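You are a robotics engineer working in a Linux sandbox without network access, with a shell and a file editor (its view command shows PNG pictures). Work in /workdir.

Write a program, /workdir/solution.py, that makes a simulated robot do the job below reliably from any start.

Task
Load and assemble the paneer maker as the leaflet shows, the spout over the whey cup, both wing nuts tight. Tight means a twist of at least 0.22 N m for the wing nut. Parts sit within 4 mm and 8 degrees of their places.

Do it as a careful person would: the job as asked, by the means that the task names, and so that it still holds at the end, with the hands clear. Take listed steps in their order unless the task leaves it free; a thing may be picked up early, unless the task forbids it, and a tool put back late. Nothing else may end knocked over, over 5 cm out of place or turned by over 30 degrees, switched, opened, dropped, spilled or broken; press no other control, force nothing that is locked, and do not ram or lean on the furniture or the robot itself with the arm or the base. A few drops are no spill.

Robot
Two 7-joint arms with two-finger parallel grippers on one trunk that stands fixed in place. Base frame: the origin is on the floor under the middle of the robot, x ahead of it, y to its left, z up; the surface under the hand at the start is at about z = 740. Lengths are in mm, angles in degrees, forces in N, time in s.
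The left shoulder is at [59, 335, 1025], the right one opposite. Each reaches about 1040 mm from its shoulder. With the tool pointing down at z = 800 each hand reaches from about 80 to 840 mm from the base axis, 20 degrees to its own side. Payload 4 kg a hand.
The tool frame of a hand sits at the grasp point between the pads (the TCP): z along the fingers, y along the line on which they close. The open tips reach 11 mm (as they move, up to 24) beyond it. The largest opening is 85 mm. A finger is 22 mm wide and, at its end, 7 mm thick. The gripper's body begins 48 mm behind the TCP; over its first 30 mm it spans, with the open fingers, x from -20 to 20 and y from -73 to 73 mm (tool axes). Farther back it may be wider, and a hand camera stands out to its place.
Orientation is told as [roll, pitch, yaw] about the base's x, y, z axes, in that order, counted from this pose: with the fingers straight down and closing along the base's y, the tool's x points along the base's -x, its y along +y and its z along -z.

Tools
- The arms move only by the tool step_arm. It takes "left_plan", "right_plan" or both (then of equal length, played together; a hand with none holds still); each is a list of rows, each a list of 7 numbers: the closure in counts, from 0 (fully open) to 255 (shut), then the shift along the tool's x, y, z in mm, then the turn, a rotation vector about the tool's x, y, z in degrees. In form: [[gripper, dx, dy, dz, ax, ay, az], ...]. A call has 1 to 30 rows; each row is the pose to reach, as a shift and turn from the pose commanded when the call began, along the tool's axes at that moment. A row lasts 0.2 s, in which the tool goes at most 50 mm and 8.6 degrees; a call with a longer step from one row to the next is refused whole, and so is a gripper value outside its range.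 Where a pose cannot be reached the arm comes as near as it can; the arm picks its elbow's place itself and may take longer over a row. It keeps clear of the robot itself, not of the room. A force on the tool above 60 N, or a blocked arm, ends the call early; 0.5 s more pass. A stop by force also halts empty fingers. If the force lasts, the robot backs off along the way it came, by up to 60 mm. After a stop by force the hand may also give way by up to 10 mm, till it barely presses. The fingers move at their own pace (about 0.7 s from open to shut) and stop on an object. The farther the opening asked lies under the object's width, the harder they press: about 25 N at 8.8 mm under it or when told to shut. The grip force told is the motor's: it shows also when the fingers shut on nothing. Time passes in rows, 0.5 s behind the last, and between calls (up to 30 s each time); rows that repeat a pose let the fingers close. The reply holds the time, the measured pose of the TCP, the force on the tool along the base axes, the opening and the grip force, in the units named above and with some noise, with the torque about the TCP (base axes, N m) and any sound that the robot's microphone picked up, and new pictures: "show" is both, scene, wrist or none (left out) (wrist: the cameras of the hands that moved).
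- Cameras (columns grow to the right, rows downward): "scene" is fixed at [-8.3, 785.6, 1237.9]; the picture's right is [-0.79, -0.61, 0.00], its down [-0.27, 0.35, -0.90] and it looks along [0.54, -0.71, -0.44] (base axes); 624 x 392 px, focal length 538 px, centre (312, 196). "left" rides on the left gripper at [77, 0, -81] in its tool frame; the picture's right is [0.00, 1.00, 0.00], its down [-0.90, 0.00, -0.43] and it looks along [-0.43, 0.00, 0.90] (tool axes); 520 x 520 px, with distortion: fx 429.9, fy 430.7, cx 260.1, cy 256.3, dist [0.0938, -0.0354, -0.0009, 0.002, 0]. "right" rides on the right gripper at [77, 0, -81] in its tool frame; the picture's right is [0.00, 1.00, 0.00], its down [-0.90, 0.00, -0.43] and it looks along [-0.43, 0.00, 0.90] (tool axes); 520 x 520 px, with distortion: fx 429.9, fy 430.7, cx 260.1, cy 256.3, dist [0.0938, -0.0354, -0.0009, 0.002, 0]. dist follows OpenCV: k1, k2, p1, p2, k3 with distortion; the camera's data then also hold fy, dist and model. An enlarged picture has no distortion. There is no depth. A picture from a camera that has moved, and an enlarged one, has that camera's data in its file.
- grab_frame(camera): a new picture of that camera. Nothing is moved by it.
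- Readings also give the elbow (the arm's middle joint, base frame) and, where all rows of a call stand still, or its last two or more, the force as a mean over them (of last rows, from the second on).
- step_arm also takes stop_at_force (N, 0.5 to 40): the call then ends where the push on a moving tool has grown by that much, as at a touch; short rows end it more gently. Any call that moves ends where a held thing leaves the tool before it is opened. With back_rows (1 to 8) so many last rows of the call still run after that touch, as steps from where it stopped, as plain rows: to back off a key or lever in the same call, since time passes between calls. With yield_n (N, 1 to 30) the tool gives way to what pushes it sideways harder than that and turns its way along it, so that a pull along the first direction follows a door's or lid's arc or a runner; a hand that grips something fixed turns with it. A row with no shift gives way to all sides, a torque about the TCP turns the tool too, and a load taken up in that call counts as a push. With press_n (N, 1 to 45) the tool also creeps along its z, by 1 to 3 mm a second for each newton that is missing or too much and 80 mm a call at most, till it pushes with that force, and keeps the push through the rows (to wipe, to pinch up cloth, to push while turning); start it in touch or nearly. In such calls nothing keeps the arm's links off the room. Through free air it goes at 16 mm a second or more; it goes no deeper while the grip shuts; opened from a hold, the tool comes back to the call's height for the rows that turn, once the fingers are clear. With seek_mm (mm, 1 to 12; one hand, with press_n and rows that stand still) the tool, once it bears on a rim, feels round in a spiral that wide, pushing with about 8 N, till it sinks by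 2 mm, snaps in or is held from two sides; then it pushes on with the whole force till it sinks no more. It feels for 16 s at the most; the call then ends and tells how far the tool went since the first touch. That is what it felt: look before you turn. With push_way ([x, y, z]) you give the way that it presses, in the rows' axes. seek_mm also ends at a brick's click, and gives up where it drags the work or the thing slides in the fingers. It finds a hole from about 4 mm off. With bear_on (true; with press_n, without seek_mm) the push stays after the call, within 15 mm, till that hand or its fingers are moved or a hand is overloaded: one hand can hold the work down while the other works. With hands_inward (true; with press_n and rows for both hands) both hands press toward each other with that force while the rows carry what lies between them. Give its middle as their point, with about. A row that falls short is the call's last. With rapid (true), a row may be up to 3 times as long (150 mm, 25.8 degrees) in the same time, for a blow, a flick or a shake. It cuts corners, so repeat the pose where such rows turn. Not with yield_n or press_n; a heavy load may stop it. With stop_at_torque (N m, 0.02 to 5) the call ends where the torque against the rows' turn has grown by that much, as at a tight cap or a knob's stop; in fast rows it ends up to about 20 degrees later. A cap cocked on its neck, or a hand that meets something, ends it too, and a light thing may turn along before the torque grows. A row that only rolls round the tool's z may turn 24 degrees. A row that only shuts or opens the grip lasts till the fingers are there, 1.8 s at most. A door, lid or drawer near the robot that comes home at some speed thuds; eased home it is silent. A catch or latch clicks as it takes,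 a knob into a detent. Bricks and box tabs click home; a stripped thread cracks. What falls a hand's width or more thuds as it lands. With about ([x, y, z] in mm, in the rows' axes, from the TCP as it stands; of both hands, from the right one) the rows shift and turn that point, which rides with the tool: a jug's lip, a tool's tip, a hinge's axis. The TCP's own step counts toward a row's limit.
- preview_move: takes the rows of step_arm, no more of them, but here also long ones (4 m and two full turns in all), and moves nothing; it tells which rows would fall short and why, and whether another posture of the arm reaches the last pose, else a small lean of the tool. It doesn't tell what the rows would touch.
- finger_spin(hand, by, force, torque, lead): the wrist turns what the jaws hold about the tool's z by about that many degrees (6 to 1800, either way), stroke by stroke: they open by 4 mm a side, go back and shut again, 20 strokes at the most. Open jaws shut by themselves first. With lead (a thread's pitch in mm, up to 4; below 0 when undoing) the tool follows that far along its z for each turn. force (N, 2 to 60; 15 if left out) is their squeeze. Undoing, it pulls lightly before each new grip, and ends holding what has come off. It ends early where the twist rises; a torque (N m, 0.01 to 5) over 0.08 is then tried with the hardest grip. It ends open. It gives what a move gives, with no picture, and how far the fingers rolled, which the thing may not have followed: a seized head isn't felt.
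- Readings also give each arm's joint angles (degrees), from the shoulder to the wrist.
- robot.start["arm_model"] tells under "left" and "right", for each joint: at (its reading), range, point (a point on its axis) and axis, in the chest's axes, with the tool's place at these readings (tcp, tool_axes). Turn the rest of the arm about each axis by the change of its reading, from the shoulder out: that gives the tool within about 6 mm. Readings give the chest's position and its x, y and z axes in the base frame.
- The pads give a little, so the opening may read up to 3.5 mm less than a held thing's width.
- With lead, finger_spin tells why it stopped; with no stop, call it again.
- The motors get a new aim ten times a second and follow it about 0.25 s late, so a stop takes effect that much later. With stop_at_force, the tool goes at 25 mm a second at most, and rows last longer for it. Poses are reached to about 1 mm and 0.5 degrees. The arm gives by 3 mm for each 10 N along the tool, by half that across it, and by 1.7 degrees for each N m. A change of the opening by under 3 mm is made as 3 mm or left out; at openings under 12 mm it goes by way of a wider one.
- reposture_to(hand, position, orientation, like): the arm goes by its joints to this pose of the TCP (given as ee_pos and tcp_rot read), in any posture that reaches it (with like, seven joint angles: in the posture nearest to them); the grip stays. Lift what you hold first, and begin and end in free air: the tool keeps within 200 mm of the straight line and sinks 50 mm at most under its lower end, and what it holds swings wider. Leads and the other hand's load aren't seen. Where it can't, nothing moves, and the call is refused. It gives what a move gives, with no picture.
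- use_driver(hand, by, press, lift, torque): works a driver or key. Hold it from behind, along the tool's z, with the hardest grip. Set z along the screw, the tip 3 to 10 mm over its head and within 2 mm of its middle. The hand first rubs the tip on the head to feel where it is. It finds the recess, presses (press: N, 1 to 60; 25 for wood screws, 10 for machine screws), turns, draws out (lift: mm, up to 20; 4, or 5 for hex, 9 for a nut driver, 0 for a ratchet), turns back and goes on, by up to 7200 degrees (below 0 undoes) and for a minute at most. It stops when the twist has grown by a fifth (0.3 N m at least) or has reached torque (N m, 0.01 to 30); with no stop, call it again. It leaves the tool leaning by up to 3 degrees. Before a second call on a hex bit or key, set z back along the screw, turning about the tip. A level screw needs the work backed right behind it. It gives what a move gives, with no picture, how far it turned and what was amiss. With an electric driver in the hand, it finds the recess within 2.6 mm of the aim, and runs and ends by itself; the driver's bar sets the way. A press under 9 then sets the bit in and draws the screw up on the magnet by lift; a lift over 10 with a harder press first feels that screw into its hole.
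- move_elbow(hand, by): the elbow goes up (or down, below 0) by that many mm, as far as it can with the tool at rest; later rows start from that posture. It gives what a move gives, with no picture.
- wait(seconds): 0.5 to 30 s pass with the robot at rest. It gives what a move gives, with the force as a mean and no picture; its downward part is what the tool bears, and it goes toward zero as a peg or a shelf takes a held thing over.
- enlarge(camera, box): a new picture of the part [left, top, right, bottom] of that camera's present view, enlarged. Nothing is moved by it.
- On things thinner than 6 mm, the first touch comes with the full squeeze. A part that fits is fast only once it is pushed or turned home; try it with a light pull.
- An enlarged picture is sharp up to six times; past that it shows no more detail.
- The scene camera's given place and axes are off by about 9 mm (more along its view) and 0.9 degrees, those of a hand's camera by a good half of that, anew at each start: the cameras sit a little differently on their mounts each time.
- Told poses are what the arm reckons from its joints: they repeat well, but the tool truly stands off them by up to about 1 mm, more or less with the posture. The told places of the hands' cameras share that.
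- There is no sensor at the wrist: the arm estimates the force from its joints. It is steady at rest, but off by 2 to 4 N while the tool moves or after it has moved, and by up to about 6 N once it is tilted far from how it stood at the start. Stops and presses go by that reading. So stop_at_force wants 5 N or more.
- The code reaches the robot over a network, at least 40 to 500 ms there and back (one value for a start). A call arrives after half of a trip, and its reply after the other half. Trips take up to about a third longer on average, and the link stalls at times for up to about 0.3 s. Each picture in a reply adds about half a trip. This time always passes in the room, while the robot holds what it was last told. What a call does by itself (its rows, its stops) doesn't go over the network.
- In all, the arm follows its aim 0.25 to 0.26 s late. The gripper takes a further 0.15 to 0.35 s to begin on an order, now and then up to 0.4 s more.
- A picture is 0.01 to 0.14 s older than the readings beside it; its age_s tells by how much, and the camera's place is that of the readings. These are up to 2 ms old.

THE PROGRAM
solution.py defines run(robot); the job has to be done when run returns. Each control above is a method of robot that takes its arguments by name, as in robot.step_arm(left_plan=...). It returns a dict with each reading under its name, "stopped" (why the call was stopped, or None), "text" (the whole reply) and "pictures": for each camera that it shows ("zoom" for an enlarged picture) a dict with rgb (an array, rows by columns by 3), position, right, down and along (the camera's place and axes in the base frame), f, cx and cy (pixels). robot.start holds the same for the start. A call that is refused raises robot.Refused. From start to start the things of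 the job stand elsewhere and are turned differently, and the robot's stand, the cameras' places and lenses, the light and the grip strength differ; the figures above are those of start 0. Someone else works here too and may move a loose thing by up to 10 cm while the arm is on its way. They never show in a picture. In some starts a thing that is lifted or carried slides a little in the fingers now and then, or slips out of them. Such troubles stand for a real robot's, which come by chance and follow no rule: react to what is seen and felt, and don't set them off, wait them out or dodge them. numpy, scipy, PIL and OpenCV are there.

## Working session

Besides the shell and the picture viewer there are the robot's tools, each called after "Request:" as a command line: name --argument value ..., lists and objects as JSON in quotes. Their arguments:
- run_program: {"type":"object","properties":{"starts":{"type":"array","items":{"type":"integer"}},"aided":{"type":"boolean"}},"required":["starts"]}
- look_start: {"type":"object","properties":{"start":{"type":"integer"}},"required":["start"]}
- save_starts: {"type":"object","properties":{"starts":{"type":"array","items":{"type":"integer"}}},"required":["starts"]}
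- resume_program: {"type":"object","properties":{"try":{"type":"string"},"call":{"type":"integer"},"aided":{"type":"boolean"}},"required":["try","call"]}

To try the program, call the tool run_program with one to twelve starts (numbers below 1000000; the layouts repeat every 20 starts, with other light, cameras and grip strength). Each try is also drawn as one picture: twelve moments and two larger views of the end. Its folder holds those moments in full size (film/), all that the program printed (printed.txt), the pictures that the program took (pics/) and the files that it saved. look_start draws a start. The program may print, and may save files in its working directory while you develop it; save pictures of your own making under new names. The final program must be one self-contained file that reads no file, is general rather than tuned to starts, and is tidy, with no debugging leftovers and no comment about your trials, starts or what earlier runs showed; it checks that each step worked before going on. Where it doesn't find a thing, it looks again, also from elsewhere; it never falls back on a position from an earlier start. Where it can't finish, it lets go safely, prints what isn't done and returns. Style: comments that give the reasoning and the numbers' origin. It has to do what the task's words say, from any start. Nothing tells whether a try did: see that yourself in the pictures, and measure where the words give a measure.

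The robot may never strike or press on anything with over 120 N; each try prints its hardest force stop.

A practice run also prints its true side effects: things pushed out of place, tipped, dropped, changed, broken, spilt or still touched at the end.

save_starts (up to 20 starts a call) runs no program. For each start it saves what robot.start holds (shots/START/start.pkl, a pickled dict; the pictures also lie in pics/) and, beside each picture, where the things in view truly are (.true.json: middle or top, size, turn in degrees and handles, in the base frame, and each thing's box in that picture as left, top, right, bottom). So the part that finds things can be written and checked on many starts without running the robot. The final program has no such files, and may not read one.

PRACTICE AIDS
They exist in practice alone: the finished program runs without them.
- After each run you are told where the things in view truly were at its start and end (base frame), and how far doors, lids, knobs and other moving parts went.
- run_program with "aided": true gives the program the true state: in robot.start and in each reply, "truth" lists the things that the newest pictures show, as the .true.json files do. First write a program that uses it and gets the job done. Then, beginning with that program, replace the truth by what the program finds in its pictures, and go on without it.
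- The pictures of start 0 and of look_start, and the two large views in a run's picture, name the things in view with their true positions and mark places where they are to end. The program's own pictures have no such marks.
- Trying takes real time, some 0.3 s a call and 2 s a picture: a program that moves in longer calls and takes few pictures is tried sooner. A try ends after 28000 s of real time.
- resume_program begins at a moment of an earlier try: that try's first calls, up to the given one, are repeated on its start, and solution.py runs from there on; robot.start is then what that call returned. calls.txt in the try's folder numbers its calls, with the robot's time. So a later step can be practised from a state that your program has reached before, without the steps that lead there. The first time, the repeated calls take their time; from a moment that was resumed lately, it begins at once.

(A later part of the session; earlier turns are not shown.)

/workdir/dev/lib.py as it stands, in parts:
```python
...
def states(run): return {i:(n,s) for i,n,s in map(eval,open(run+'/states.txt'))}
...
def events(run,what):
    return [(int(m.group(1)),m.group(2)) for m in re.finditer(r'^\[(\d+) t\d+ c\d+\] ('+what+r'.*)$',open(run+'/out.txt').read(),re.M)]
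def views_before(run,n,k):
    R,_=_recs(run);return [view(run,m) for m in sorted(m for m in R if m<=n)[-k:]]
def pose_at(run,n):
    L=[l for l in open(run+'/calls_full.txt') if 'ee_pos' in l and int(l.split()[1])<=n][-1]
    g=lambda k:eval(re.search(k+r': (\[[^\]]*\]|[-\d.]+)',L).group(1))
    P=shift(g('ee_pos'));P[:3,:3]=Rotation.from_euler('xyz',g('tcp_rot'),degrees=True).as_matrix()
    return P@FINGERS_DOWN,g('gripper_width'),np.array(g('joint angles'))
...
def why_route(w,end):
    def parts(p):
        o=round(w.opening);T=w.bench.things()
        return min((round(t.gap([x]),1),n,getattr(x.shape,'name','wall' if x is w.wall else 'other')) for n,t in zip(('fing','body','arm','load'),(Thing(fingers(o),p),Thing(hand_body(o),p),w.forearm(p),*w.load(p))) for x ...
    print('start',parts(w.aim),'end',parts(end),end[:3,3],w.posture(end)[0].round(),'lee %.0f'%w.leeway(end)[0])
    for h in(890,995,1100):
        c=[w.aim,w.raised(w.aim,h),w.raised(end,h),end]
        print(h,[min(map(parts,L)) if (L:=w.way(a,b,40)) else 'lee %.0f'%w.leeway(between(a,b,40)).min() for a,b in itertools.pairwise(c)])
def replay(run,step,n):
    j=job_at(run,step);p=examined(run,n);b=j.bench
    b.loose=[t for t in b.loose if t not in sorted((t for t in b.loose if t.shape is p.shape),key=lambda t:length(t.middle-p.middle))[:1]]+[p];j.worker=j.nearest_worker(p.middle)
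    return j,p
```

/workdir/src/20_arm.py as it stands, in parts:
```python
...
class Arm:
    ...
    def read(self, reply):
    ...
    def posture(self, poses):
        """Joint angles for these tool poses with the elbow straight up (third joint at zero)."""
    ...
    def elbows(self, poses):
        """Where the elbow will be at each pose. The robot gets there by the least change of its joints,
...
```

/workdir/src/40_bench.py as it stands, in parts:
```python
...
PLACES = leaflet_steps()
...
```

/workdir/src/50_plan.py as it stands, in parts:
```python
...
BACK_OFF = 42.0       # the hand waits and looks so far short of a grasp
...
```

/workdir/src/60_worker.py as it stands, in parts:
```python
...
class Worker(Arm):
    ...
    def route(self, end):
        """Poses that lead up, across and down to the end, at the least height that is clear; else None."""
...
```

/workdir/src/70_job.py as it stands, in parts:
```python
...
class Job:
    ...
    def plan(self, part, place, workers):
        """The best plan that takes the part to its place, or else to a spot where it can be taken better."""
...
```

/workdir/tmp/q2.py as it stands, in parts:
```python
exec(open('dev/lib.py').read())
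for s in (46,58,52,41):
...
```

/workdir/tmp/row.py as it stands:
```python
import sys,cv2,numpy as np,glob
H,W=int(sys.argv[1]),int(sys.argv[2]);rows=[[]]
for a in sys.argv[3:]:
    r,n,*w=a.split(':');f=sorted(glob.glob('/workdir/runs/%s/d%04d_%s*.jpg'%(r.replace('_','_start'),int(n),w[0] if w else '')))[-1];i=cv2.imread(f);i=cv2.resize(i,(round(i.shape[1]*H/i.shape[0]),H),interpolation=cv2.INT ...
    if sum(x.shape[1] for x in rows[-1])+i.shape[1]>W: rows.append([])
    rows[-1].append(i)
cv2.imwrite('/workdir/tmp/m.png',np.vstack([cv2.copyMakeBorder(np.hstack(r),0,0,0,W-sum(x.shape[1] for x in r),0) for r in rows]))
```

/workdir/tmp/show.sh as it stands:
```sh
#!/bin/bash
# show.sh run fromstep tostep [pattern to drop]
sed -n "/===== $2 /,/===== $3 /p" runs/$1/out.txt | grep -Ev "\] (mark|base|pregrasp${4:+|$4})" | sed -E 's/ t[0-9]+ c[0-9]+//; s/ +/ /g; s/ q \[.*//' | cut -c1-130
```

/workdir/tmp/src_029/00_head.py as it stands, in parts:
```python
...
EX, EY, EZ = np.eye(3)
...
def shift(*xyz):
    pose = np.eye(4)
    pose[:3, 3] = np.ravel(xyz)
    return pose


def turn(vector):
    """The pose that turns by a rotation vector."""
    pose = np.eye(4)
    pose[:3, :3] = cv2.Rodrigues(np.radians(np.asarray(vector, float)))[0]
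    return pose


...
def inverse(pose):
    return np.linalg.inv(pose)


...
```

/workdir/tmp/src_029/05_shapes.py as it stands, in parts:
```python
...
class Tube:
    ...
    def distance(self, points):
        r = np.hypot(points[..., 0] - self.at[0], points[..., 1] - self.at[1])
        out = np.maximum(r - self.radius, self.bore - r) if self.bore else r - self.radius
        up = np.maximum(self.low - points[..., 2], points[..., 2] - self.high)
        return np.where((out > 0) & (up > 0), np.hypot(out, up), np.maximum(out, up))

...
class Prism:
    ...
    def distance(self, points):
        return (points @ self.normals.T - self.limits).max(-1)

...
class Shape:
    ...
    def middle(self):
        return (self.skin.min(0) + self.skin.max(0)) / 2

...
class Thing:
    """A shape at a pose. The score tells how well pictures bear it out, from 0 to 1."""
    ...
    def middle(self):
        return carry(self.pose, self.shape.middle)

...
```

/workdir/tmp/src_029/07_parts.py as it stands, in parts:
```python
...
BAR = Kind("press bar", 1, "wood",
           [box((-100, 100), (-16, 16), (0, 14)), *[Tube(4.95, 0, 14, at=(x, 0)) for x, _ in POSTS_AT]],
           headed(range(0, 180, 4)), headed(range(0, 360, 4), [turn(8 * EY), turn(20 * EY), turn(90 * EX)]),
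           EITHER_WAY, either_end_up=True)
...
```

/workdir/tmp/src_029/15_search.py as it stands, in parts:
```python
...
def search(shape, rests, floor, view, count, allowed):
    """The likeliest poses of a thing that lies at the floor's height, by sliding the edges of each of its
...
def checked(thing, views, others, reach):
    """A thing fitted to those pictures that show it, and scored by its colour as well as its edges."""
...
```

```bash
cd /workdir && for s in 030_start63 030_start64 030_start66 030_start77 029_start55 029_start52 029_start45; do for n in $(grep -A4 "examine cake" runs/$s/out.txt | grep "grip left" | sed -E 's/^\[([0-9]+) .*/\1/'); do echo -n "${s#*start} $(grep -B4 "^\[$n .*grip left" runs/$s/out.txt | grep -o 'tilt [0-9]*\|H \[[^]]*\]' | tr '\n' ' ' | sed -E 's/ +/ /g'): "; awk -v a=$((n-1)) -v b=$((n+2)) '$2>=a && $2<=b' runs/$s/calls_full.txt | grep -v "\[65.0\|enlarge" | sed -E "s/.*_plan': \([0-9]+, \[([0-9]+).*ee_pos: \[[^,]*, [^,]*, ([0-9.]+)\].*gripper_width: ([0-9.]+).*gripper_force: ([0-9.]+)(.*(held thing))?.*/z\2 w\3 g\4 \6|/" | tr '\n' ' '; echo; done; done; grep -h -m1 -o "stopped.*held thing[^|]*" runs/030_start63/calls_full.txt
```

```text
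63 tilt 0 H [-0. 0. 24.57] : z773.8 w46.8 g2.0 | z779.5 w47.1 g2.0 held thing| z995.2 w47.1 g2.5 | 
63 tilt 18 H [ 3.33 0. 23.99] : z770.7 w47.7 g2.8 held thing| z812.4 w47.1 g1.6 | z994.1 w47.1 g1.9 | 
64 tilt 3 H [-0. 0. 24.57] : z774.3 w47.1 g2.2 | z815.7 w47.1 g1.5 | z924.2 w46.8 g1.7 held thing| 
64 tilt 10 H [ 1.69 0. 24.43] : z769.5 w47.1 g2.4 | z811.7 w47.1 g2.7 | z874.0 w47.1 g2.2 | 
66 tilt 0 H [-1.69 0. 24.43] : z773.9 w47.2 g2.7 | z816.4 w47.2 g2.6 | z852.2 w47.2 g2.1 | 
66 tilt 18 H [-3.33 0. 23.99] : z771.1 w47.5 g2.1 held thing| z797.9 w46.4 g0.0 held thing| z1074.3 w46.4 g0.0 | 
66 tilt 16 tilt 18 H [-3.33 0. 23.99] : z770.3 w47.2 g2.5 | z812.5 w47.2 g2.1 | z873.2 w47.2 g2.1 | 
77 tilt 3 H [-0. 0. 24.57] : z775.0 w47.5 g2.3 | z816.4 w47.5 g2.8 | z852.7 w47.5 g2.8 | 
77 tilt 16 H [ 1.69 0. 24.43] : z770.1 w46.7 g9.9 | z784.3 w46.4 g0.0 held thing| z1075.9 w46.7 g0.2 | 
77 tilt 10 tilt 13 H [ 1.69 0. 24.43] : z769.3 w47.1 g2.3 | z811.2 w47.1 g2.0 | z873.4 w47.1 g2.0 | 
55 tilt 0 H [-0. 0. 22.57] : z772.1 w47.2 g3.0 | z814.3 w47.2 g2.8 | z960.1 w47.2 g3.3 | 
55 tilt 0 H [-0. 0. 22.57] : z772.5 w47.2 g1.4 | z777.9 w47.5 g2.5 held thing| z872.9 w47.5 g3.0 | 
52 tilt 0 H [-8.52 0. 22.44] : z773.3 w46.8 g0.2 held thing| z773.1 w61.5 g0.1 | z814.0 w61.5 g0.1 | 
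52 tilt 0 H [-1.52 0. 22.44] : z772.3 w47.2 g2.5 | z814.2 w47.2 g2.2 | z994.8 w47.2 g2.5 | 
52 tilt 0 H [-8.52 0. 22.44] : z772.7 w47.5 g1.9 | z781.2 w46.8 g1.7 held thing| z969.8 w46.8 g1.2 | 
45 tilt 0 H [-0. 0. 22.57] : z772.2 w44.9 g18.3 | z786.2 w47.2 g1.5 held thing| z879.8 w46.8 g1.0 | 
45 tilt 0 H [-0. 0. 22.57] : z773.1 w47.2 g3.0 | z814.3 w46.8 g2.5 | z995.9 w46.8 g2.1 | 
stopped in row 1 (left hand): the held thing left the tool; the commanded pose is now the measured one
```

```bash
cd /workdir && f(){ grep -v "^ \|\] mark\|pregrasp" runs/030_start$1/out.txt | grep -m${4:-1} -B$3 "$2" | sed -E 's/ t[0-9]+ c[0-9]+//; s/ +/ /g' | cut -c1-150; echo; }; f 65 "cannot get" 4; f 69 "cannot get" 5; f 66 "does not go" 12; f 69 "does not go" 13;  f 77 "sit right" 8; f 78 "does not go" 11; f 63 "does not go" 8; f 64 "elbow would" 7
```

```text
[552] examine wing nut s=0.52 [ 429.6 -200.1 757.5] tilt 91 moved [ 0.93 -1.16 -0.15] gap -0.1
[552] plan right cost 11.4 direct H [-2.16 0. 24.89] lean 45 tilts 47 45 sweep 4.0
[553] stuck (True, None, array([ 16.1, 41.3, 36.1, 98. , -42.3, 75.3, -21.4]))
[555] stuck (True, None, array([ 8.9, 14.6, 0. , 77.7, 0. , 87.7, 0.2]))
Trying again: the arm cannot get there.

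[696] lower (0, 0) left 0.0 of 2 miss [ 0.17 -0.25 0.02] F [ 0.3 -0.3 0.1] 
[703] examine wing nut s=0.57 [ 394.2 -317.3 757. ] tilt 90 moved [ 1.03 -0.96 -0.69] gap -0.6
[703] plan right cost 9.1 direct H [-2.16 0. 24.89] lean 45 tilts 46 45 sweep 4.0
[704] stuck (True, None, array([-24.7, 21.4, -3.1, 120.4, -24.5, 43.7, 6.4]))
[706] stuck (True, None, array([-0.3, 14.8, -0.2, 77.4, 0. , 87.9, 0.1]))
Trying again: the arm cannot get there.

[214] examine drain disc s=0.81 [826.3 165.3 748.9] tilt 12 moved [-0.79 -0.72 -0.49] gap -1.4
[214] plan left cost 4.2 direct H [-2.38 0. 21.05] lean 30 tilts 18 30 sweep 6.0
[219] grip left 0.0 w 53.3 g 29.8 miss [-0.34 -0.25 -0.31] F [ 1.1 -1.4 2.2]
[222] hold drain disc s=0.81 d [-0.37 -0.32 -0.06] r [ 0.05 -0.95 0.06]
[222] goal s= 0.00 d(tool) [0. 0. 0.] q [ 12. 58. -32. 63. 7. 42. 44.]
[226] base left s=0.49 [ 695.5 -136.55 740. ] moved [ 0.24 -0.31 -0. ] 0.09
[228] hold drain disc s=0.82 d [ 0.05 -0.04 -0.03] r [ 0.01 -0.33 0.02]
[228] goal s= 0.00 d(tool) [0. 0. 0.] q [ 11. 59. -35. 63. 10. 41. 42.]
[232] base left s=0.51 [ 695.39 -136.37 740. ] moved [-0.06 0.2 0. ] -0.03
[234] hold drain disc s=0.84 d [ 0.01 -0. -0.02] r [ 0.01 -0.11 0.01]
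[234] goal s= 0.00 d(tool) [0. 0. 0.] q [ 10. 60. -38. 63. 13. 42. 41.]
[238] base left s=0.49 [ 695.15 -136.4 740. ] moved [-0.24 0.03 0. ] 0.10
Trying again: the drain disc does not go into its place.

[329] goal s= 0.37 0.40 d(tool) [ 0.03 0.02 -0.29] q [ 20. 33. -14. 71. 8. 77. -30.]
[331] lower (0, 0) left 73.1 of 74.0 miss [ 0.16 -0.22 73.39] F [0.5 0.8 0.7] stopped in row 9 (
[332] lower (-1, 0) left 72.8 of 74.0 miss [-1.04 0.68 73.09] F [ 0.8 0.7 -0.2] stopped in row 7 (
[333] lower (1, 0) left 73.2 of 74.0 miss [ 1.36 0.08 73.49] F [ 0.8 1.9 -0.8] stopped in row 7 (
[334] lower (0, 1) left 72.9 of 74.0 miss [ 0.06 -0.82 73.19] F [0.6 0.1 0. ] stopped in row 7 (
[335] lower (0, -1) left 73.2 of 74.0 miss [-0.74 0.38 73.49] F [0.8 1.1 1.5] stopped in row 7 (
[336] lower (-1, -1) left 73.1 of 74.0 miss [-0.84 0.58 73.39] F [-0.6 0.2 -0.1] stopped in row 7 (
[337] lower (-1, 1) left 72.9 of 74.0 miss [-0.14 -0.92 73.19] F [ 0.9 -0.7 -1.4] stopped in row 8 (
[338] lower (1, 1) left 72.7 of 74.0 miss [ 0.56 -0.42 72.99] F [ 0.5 -1.2 0.3] stopped in row 7 (
[339] lower (1, -1) left 72.9 of 74.0 miss [ 0.86 0.68 73.19] F [ 0.4 -0.8 0.9] stopped in row 7 (
[340] lower (2, 0) left 72.8 of 74.0 miss [ 1.46 -0.32 73.09] F [ 0.5 -0.7 1.3] stopped in row 8 (
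[341] lower (-2, 0) left 72.8 of 74.0 miss [-1.34 0.28 73.09] F [ 0.4 0.8 -0.9] stopped in row 8 (
[346] base right s=0.49 [527.22 -87.94 740. ] moved [ 0.15 -0.18 0. ] 0.08
Trying again: the press bar does not go into its place.

[116] goal s= 0.42 d(tool) [ 0.88 -1.05 0.19] q [ 22. 48. -35. 80. 29. 61. -9.]
[118] lower (0, 0) left 0.0 of 8.5 miss [0.27 0.05 2.06] F [-0.8 1. 2.1] 
[127] base left s=0.46 [481.75 -32.52 740. ] moved [-0.3 0.28 -0. ] 0.02
[127] inspect drip dish s=0.45 off [-4.14 -1.44 4.59] tilt 5.4
[133] base left s=0.45 [481.63 -32.36 740. ] moved [0.17 0.09 0. ] -0.05
[133] inspect drip dish s=0.42 off [-3.98 -1.29 4.63] tilt 5.0
[139] base left s=0.48 [481.52 -32.62 740. ] moved [-0.24 0.14 0. ] 0.11
[139] inspect drip dish s=0.45 off [-3.89 -1.19 4.69] tilt 5.3
Trying again: the drip dish does not sit right.

[87] goal s= 0.33 d(tool) [-0.45 0.51 -0.01] q [17. 56. -4. 58. 3. 66. 46.]
[89] lower (0, 0) left 0.0 of 4 miss [-0.77 0.1 0.56] F [ 0.1 3.8 -1.6] 
[98] base right s=0.50 [661.1 -63.86 740. ] moved [-0.31 -0.12 -0. ] -0.02
[98] inspect whey cup s=0.72 off [-0.97 -0.26 -0.15] tilt 0.0
[98] step ===== 1 drip dish
[103] base left s=0.55 [662.32 -63.29 740. ] moved [ 1.2 0.6 -0. ] -0.03
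[107] examine drip dish s=0.58 [776.3 312.7 757.7] tilt 0 moved [ 0.17 0.32 -0.4 ] gap -0.0
[107] plan left cost 4.3 direct H [ 8.82 43.8 29.52] lean 10 tilts 10 10 sweep 6.0
[112] grip left 0.0 w 3.9 g 28.7 miss [-0.09 0.64 0.11] F [-0.5 -1.1 -0.8]
[116] hold drip dish s=0.24 d [-0.85 0.85 4.27] r [ 1.45 9.58 -0.92]
[116] goal s= 0.39 d(tool) [-0.25 0.18 -0.09] q [ 25. 72. -16. 18. 8. 97. -44.]
Trying again: the drip dish does not go into its place.

[553] lower (0, 0) left 0.0 of 9.0 miss [-0.39 0.03 0.22] F [3.6 2. 0.8] 
[562] base right s=0.49 [562.96 -77.46 740. ] moved [-0.42 -0.59 -0. ] -0.06
[562] inspect wing nut s=0.64 off [ 0.36 -0.09 0.06] tilt 0.0
[562] step ===== 16 wing nut
[566] examine wing nut s=0.51 [ 607.4 -294.4 756.8] tilt 127 moved [-0.74 -0.56 0.43] gap -0.7
[566] plan right cost 7.2 ANYHOW side8 H [-0.9 -8.5 26.85] lean 90 tilts 24 24 sweep 5.0
[571] grip left 0.0 w 11.7 g 17.0 miss [0.72 0.52 2.12] F [1.8 2.2 2.6]
[574] hold wing nut s=0.61 d [-2.73 2.78 2.55] r [ -0.12 -14.66 -1.59]
Trying again: the wing nut does not go into its place.

[539] lower (0, 0) left 0.0 of 2 miss [0.01 0.31 0.14] F [0.9 0.3 1.6] 
[547] examine wing nut s=0.51 [ 540.6 -164.7 757.9] tilt 91 moved [0.55 0.01 0.22] gap -0.3
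[547] plan right cost 9.5 direct H [-2.16 0. 24.89] lean 45 tilts 47 45 sweep 4.0
[549] elbow (np.float64(58.15027627348684), array([-25.6, 47.1, -28.6, 104.8, -30.4, 33.6, -53.3]))
[550] elbow (np.float64(113.32097018556834), array([-15.4, 43.9, -12.8, 105.1, -46.7, 40.3, -39.8]))
[551] elbow (np.float64(113.12422218982107), array([-15.5, 44. , -12.8, 105.1, -46.6, 40.3, -39.8]))
[552] elbow (np.float64(113.12422218982107), array([-15.5, 44. , -12.8, 105.1, -46.6, 40.3, -39.8]))
Trying again: the elbow would touch the wall.
```

```bash
cd /workdir && tmp/show.sh 030_start69 8 9 | grep -v "lower (-\|lower (1\|lower (2\|lower (0, -\|lower (0, 1"; ls runs/030_start69/d03[23]*; python3 tmp/row.py 420 1500 030_69:329:hold 030_69:329:goal 030_66:222:goal
```

```text
[268] step ===== 8 press bar
[277] examine press bar s=0.51 [ 615.1 -355.6 757.3] tilt 0 moved [-0.61 -2.37 2.08] gap 0.4
[277] plan right cost 1.6 direct H [-0. 0. 25.33] lean 0 tilts 0 0 sweep 6.0
[282] grip left 0.0 w 32.1 g 21.5 miss [-0.38 -0.52 -0.39] F [ 1.6 -0.1 1.2]
[287] hold press bar s=0.40 d [-4.56 -0.05 0.36] r [ 0.15 0.24 -0.09]
[287] goal s= 0.44 0.48 d(tool) [-0.01 -0.56 -0.33]
[289] lower (0, 0) left 74.2 of 74.0 miss [ 0.39 -0.3 74.54] F [-0.8 -0.1 -0.6] stopped in row 8 (
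[308] hold press bar s=0.38 d [-0.06 0.01 -0.01] r [ 0.01 -0.53 -0.04]
[308] goal s= 0.37 0.42 d(tool) [ 0.18 -0.73 -0.19]
[310] lower (0, 0) left 73.4 of 74.0 miss [-0.25 0.25 73.66] F [-0.2 1.1 1.2] stopped in row 8 (
[329] hold press bar s=0.37 d [ 0. -0.07 -0.02] r [-0. 0.12 0.1 ]
[329] goal s= 0.37 0.40 d(tool) [ 0.03 0.02 -0.29]
[331] lower (0, 0) left 73.1 of 74.0 miss [ 0.16 -0.22 73.39] F [0.5 0.8 0.7] stopped in row 9 (
Trying again: the press bar does not go into its place.
[348] hold press bar s=0.42 d [-0.37 0.09 -1.16] r [ 0.14 0.65 -0.24]
[350] lower (0, 0) left 0.0 of 2 miss [-0.01 -0.65 0.53] F [ 0.9 0.5 -1.1] 
[357] examine press bar s=0.36 [ 609. -340.8 757. ] tilt 0 moved [ 0.36 -1.09 0.04] gap 0.0
[357] plan right cost 1.2 direct H [-0. 0. 25.33] lean 0 tilts 0 0 sweep 6.0
[363] grip left 0.0 w 32.1 g 21.5 miss [-0.15 0.38 0.43] F [-0.1 0.5 0.2]
[368] hold press bar s=0.50 d [ 0.24 -0.04 -0.02] r [ 0.01 0.08 -0.08]
[368] goal s= 0.38 0.45 d(tool) [ 0.25 -0.21 -0.29]
[370] lower (0, 0) left 74.1 of 74.0 miss [-0.38 0.07 74.44] F [0.6 0.5 0.4] stopped in row 8 (
[389] hold press bar s=0.47 d [ 0.09 0. -0.03] r [ 0.03 0.54 -0.07]
[389] goal s= 0.35 0.48 d(tool) [ 0.23 -0.5 0.01]
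[391] lower (0, 0) left 73.3 of 74.0 miss [-0.29 -0.17 73.57] F [-0.3 0.1 1.7] stopped in row 9 (
[410] hold press bar s=0.45 d [ 0.08 0.16 -0.02] r [ 0.05 0.91 -0.28]
[410] goal s= 0.15 0.57 d(tool) [ 0.07 -0.29 0.37]
[412] lower (0, 0) left 72.4 of 74.0 miss [ 0.1 0.33 72.73] F [-0.6 0.3 1.5] stopped in row 9 (
Trying again: the press bar does not go into its place.
[429] hold press bar s=0.37 d [ 0.02 0.03 -0.03] r [0.03 1.24 0.01]
[431] lower (0, 0) left 0.0 of 2 miss [-0.94 0.18 0.34] F [0.8 0.2 0.2] 
[438] examine press bar s=0.61 [ 608.7 -328.5 757.5] tilt 0 moved [ 0.07 11.23 0.5 ] gap 0.5
[438] plan right cost 1.6 direct H [-0. 0. 25.33] lean 0 tilts 0 0 sweep 6.0
[443] grip left 0.0 w 32.1 g 21.6 miss [-0.61 0.31 -0.14] F [-0.7 0. 2.5]
[448] hold press bar s=0.78 d [ 0.24 -0.03 0.01] r [-0. -0.06 -0. ]
[448] goal s= 0.43 0.46 d(tool) [-0.06 -0.2 0.23]
[451] lower (0, 0) left 47.0 of 74.0 miss [ 0.2 0.1 47.27] F [-0.9 0.7 -0.1] stopped in row 17 
[462] inspect press bar s=0.70 off [0.4 0.54 0.85] tilt 0.0
[462] step ===== 9 spring seat
runs/030_start69/d0325_base.jpg
runs/030_start69/d0329_goal.jpg
runs/030_start69/d0329_hold.jpg
```

View /workdir/tmp/m.png

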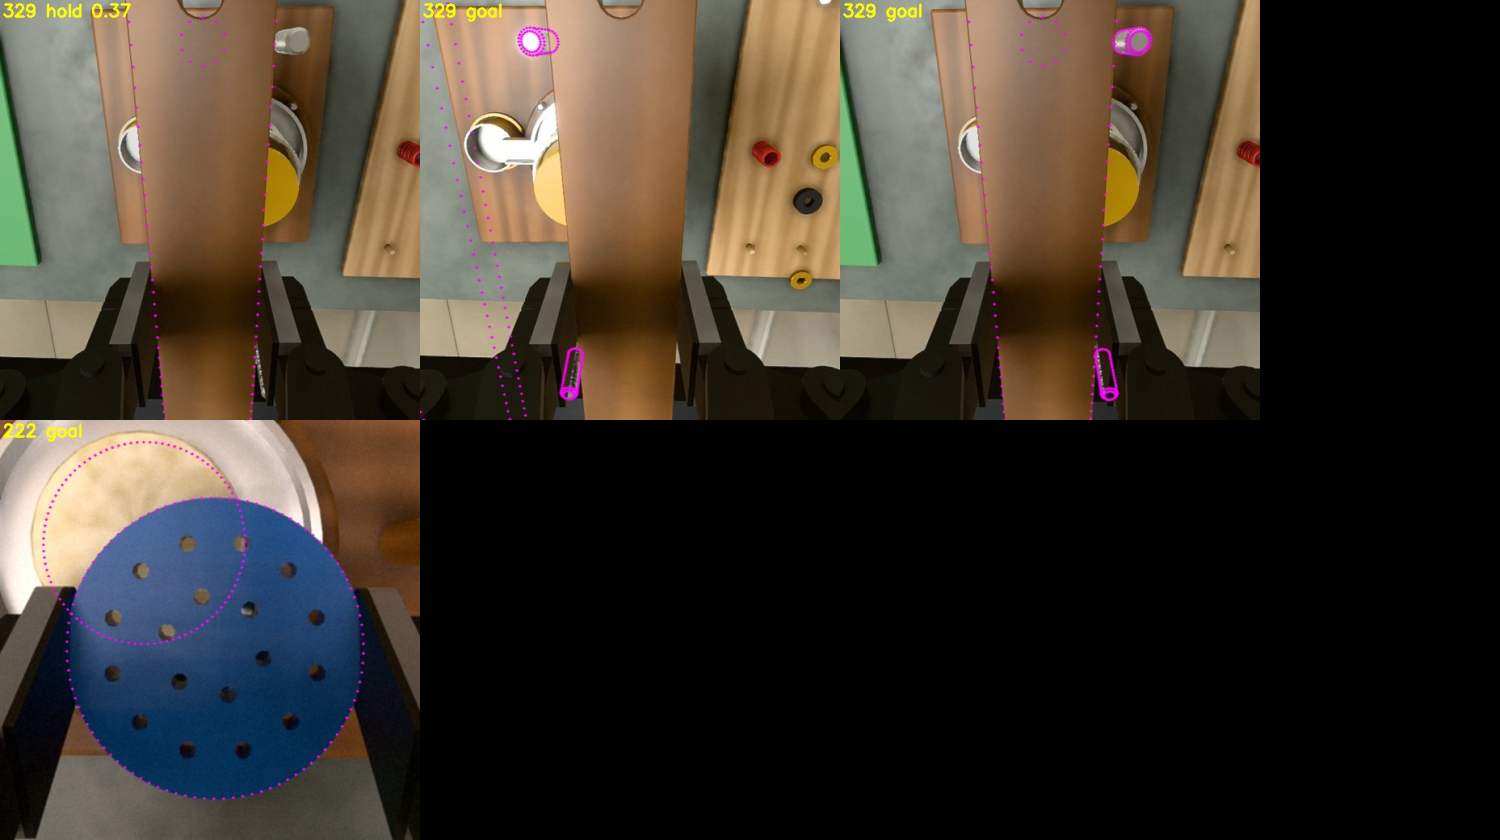

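```bash
cd /workdir && sed -n '/^def distinct/,$p' src/10_view.py; export OMP_NUM_THREADS=1 OPENBLAS_NUM_THREADS=1; cat > tmp/q3.py <<'E'
exec(open('dev/lib.py').read())
for s,step,n in [(65,15,552),(69,16,703),(64,15,547)]:
    run='runs/030_start%d'%s;S=states(run);step=max(i for i in S if S[i][0]<n)
    j,p=replay(run,step,n);P=j.plan(p,PLACES[step],j.workers);w=P.worker
    w.aim,w.opening,w.joints=pose_at(run,n+1);w.pose=w.aim;e=P.grasp@shift(0,0,-BACK_OFF)
    R=w.route(e);print(s,'%.1f'%P.cost,inverse(P.style)[:3,3],'route',R is not None)
    why_route(w,e)
    if R: print(w.wall.distance(w.elbows([w.aim]+R)).round());print(w.posture(R)[::3].round())
E
python3 tmp/q3.py
```

```text
def distinct(pixels, along, spacing):
    """The indices of edge points, less those that fall on top of others."""
    keys = np.round(np.column_stack([pixels / spacing, np.abs(along[:, 0])])).astype(int) @ (1 << 24, 2, 1)
    return np.sort(np.unique(keys, return_index=True)[1])


def edge_matches(shape, pose, view, reach, others):
    """For each visible edge point: how it moves across itself with the pose (mm per mm or degree, about the
    shape's middle), the offsets (mm) and strengths (0 to 1) of the edges near it, and its direction."""
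    points, ways = shape.edges(carry(inverse(pose), view.eye))
    points, ways = carry(pose, points), ways @ pose[:3, :3].T
    across = np.cross(ways, unit(points - view.eye))
    pixels = view.project(points)
    along = unit(view.project(points + 0.1 * ways) - pixels)
    keep = np.flatnonzero(view.shows(points, others) & (np.linalg.norm(across, axis=1) > 0.3))
    if not len(keep):
        return np.zeros((0, 6)), np.zeros((0, 4)), np.zeros((0, 4)), np.zeros((0, 2))
    keep = keep[distinct(pixels[keep], along[keep], max(2.0, 0.4 * shape.step * view.scale_at(points[0])))]
    points, across, pixels, along = points[keep], unit(across[keep]), pixels[keep], along[keep]
    normal = along[:, ::-1] * [-1, 1]
    scale = 10 * ((view.project(points + 0.1 * across) - pixels) * normal).sum(1)
    span = int(reach * np.abs(scale).mean()) + 4
    steps = np.arange(-span, span + 1)
    probes = pixels[:, None] + steps[:, None] * normal[:, None]
    xx, xy, yy = np.moveaxis(sample(view.edge_field(shape.outline_only), probes), -1, 0)
    nx, ny = normal.T[:, :, None]
    square = xx * nx * nx + 2 * xy * nx * ny + yy * ny * ny
    slope = np.sqrt(np.maximum(square - 4 * (xx + yy - square), 0))     # only edges that run the same way
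    before, here, after = slope[:, :-2], slope[:, 1:-1], slope[:, 2:]
    peaks = here * (here >= before) * (here > after)
    places = steps[1:-1] + (after - before) / (2 * np.maximum(2 * here - before - after, 1e-6)) * (peaks > 0)
    best = np.argsort(-peaks, 1)[:, :4]
    peaks, places = np.take_along_axis(peaks, best, 1), np.take_along_axis(places, best, 1)
    motion = np.hstack([across, np.radians(np.cross(points - carry(pose, shape.middle), across))])
    return motion, places / scale[:, None], peaks ** 2 / (peaks ** 2 + 7.0 ** 2), along     # grain gives about 2


def fit(thing, views, others, reach, spread, axes=np.eye(3)):
    """The thing, moved till its edges lie on those of the pictures; the search narrows from reach (mm).

    spread says how far the pose may be off, along and about the axes. The score is the share of the
    visible edges that the pictures bear out. Edges of one direction alone score nothing."""
    shape, pose = thing.shape, thing.pose
    blockers = [view.in_line(thing, others) for view in views]
    finest = max(0.7 if shape.outline_only else 0.2, 0.8 / max(view.scale_at(thing.middle) for view in views))
    frame = np.kron(np.eye(2), axes)
    stiffness = frame @ np.diag(1 / np.square(spread, dtype=float)) @ frame.T
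    gone = np.zeros(6)
    widest = max(reach / 2, finest)
    for width in np.r_[np.geomspace(widest, finest, int(2 + 2 * np.log(widest / finest))), finest]:
        motion, places, strength, along = map(np.concatenate, zip(*[
            edge_matches(shape, pose, view, 2.2 * width, some) for view, some in zip(views, blockers)]))
        if len(motion) < 12:
            return Thing(shape, thing.pose)
        change, rows = np.zeros(6), np.arange(len(motion))
        for _ in range(4):
            weights = strength * np.exp(-0.5 * ((places - (motion @ change)[:, None]) / width) ** 2)
            nearest = weights.argmax(1)
            # Neighbouring points err alike, so all of them count as thirty.
            weighted = motion.T * weights[rows, nearest] * 30 / (len(motion) * width ** 2)
            change = np.linalg.solve(weighted @ motion + stiffness, weighted @ places[rows, nearest] - stiffness @ gone)
        gone += change
        pose = shift(change[:3]) @ turned_about(carry(pose, shape.middle), change[3:]) @ pose
    borne_out, wanted = (abs(np.linalg.det(along.T * w @ along)) for w in (weights.max(1), 1))
    return Thing(shape, pose, float(np.sqrt(borne_out / (wanted + 1e-6))))
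65 11.4 [-2.16  0.   24.89] route False
start (25.0, 'arm', 'base') end (np.float64(13.9), 'body', 'base') [ 469.36 -192.15  801.98] [ 15.  68.   0.  55.  -5. 104. -27.] lee 6
890 [(25.0, 'arm', 'base'), (np.float64(15.4), 'body', 'thick washer'), (np.float64(1.4), 'body', 'press bar')]
995 [(25.0, 'arm', 'base'), (25.0, 'arm', 'base'), (np.float64(1.8), 'body', 'press bar')]
1100 [(25.0, 'arm', 'base'), (25.0, 'arm', 'base'), (np.float64(2.4), 'body', 'press bar')]
69 9.1 [-2.16  0.   24.89] route False
start (25.0, 'arm', 'base') end (np.float64(6.0), 'body', 'press bar') [ 383.41 -278.64  801.76] [ 45.  46.   0. 119.  48.  55.  -8.] lee 17
890 [(25.0, 'arm', 'base'), (np.float64(1.6), 'body', 'wing nut'), (np.float64(1.9), 'body', 'press bar')]
995 [(25.0, 'arm', 'base'), (25.0, 'arm', 'base'), (np.float64(1.9), 'body', 'press bar')]
1100 [(25.0, 'arm', 'base'), (25.0, 'arm', 'base'), (np.float64(1.9), 'body', 'press bar')]
64 9.5 [-2.16  0.   24.89] route True
start (25.0, 'arm', 'base') end (np.float64(20.1), 'fing', 'spring board') [ 529.36 -204.19  801.86] [-13.  48.   0. 110. -72.  51.  -2.] lee 20
890 [(25.0, 'arm', 'base'), (25.0, 'arm', 'base'), (np.float64(20.1), 'fing', 'spring board')]
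995 [(25.0, 'arm', 'base'), (25.0, 'arm', 'base'), (np.float64(20.1), 'fing', 'spring board')]
1100 [(25.0, 'arm', 'base'), (25.0, 'arm', 'base'), (np.float64(20.1), 'fing', 'spring board')]
[304. 285. 263. 239. 214. 186. 155. 118.  77.  31. -18. -18.]
[[  14.   44.    0.   75.   -5.   71. -125.]
 [   5.   40.    0.   90.  -22.   54.  -93.]
 [  -4.   41.    0.  103.  -47.   46.  -49.]
 [ -13.   48.    0.  110.  -72.   51.   -2.]]
```

```bash
cd /workdir && export OMP_NUM_THREADS=1 OPENBLAS_NUM_THREADS=1; cat > tmp/q4.py <<'E'
exec(open('dev/lib.py').read())
run='runs/030_start69'
for n in (277,357,438):
    l=[l for m,l in events(run,'examine') if m==n][0];m=np.array(re.search(r'\[([^\]]*)\]',l).group(1).split(),float);V=views_before(run,n,2)
    p=Thing(BAR,shift(m)@turn(90*EZ)@shift(-BAR.middle));p=checked(p,V,[],6)
    print(n,[(x,round((c:=checked(Thing(BAR,p.pose@shift(x,0,0)),V,[],2.5)).middle[1].item(),1),round(float(c.score),2)) for x in range(-16,17,4)])
E
python3 tmp/q4.py;  python3 tmp/row.py 380 1600 030_69:277:examine 030_69:357:examine
```

```text
277 [(-16, -376.4, 0.54), (-12, -370.8, 0.52), (-8, -370.7, 0.52), (-4, -361.2, 0.76), (0, -361.2, 0.76), (4, -360.9, 0.76), (8, -355.5, 0.51), (12, -348.2, 0.49), (16, -348.2, 0.49)]
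357 [(-16, -360.0, 0.34), (-12, -355.6, 0.38), (-8, -355.0, 0.39), (-4, -349.5, 0.34), (0, -345.5, 0.39), (4, -340.9, 0.36), (8, -331.2, 0.58), (12, -330.3, 0.66), (16, -330.3, 0.66)]
438 [(-16, -346.4, 0.29), (-12, -337.5, 0.28), (-8, -337.6, 0.28), (-4, -328.1, 0.61), (0, -328.1, 0.61), (4, -328.1, 0.61), (8, -318.6, 0.3), (12, -315.0, 0.29), (16, -313.3, 0.32)]
```

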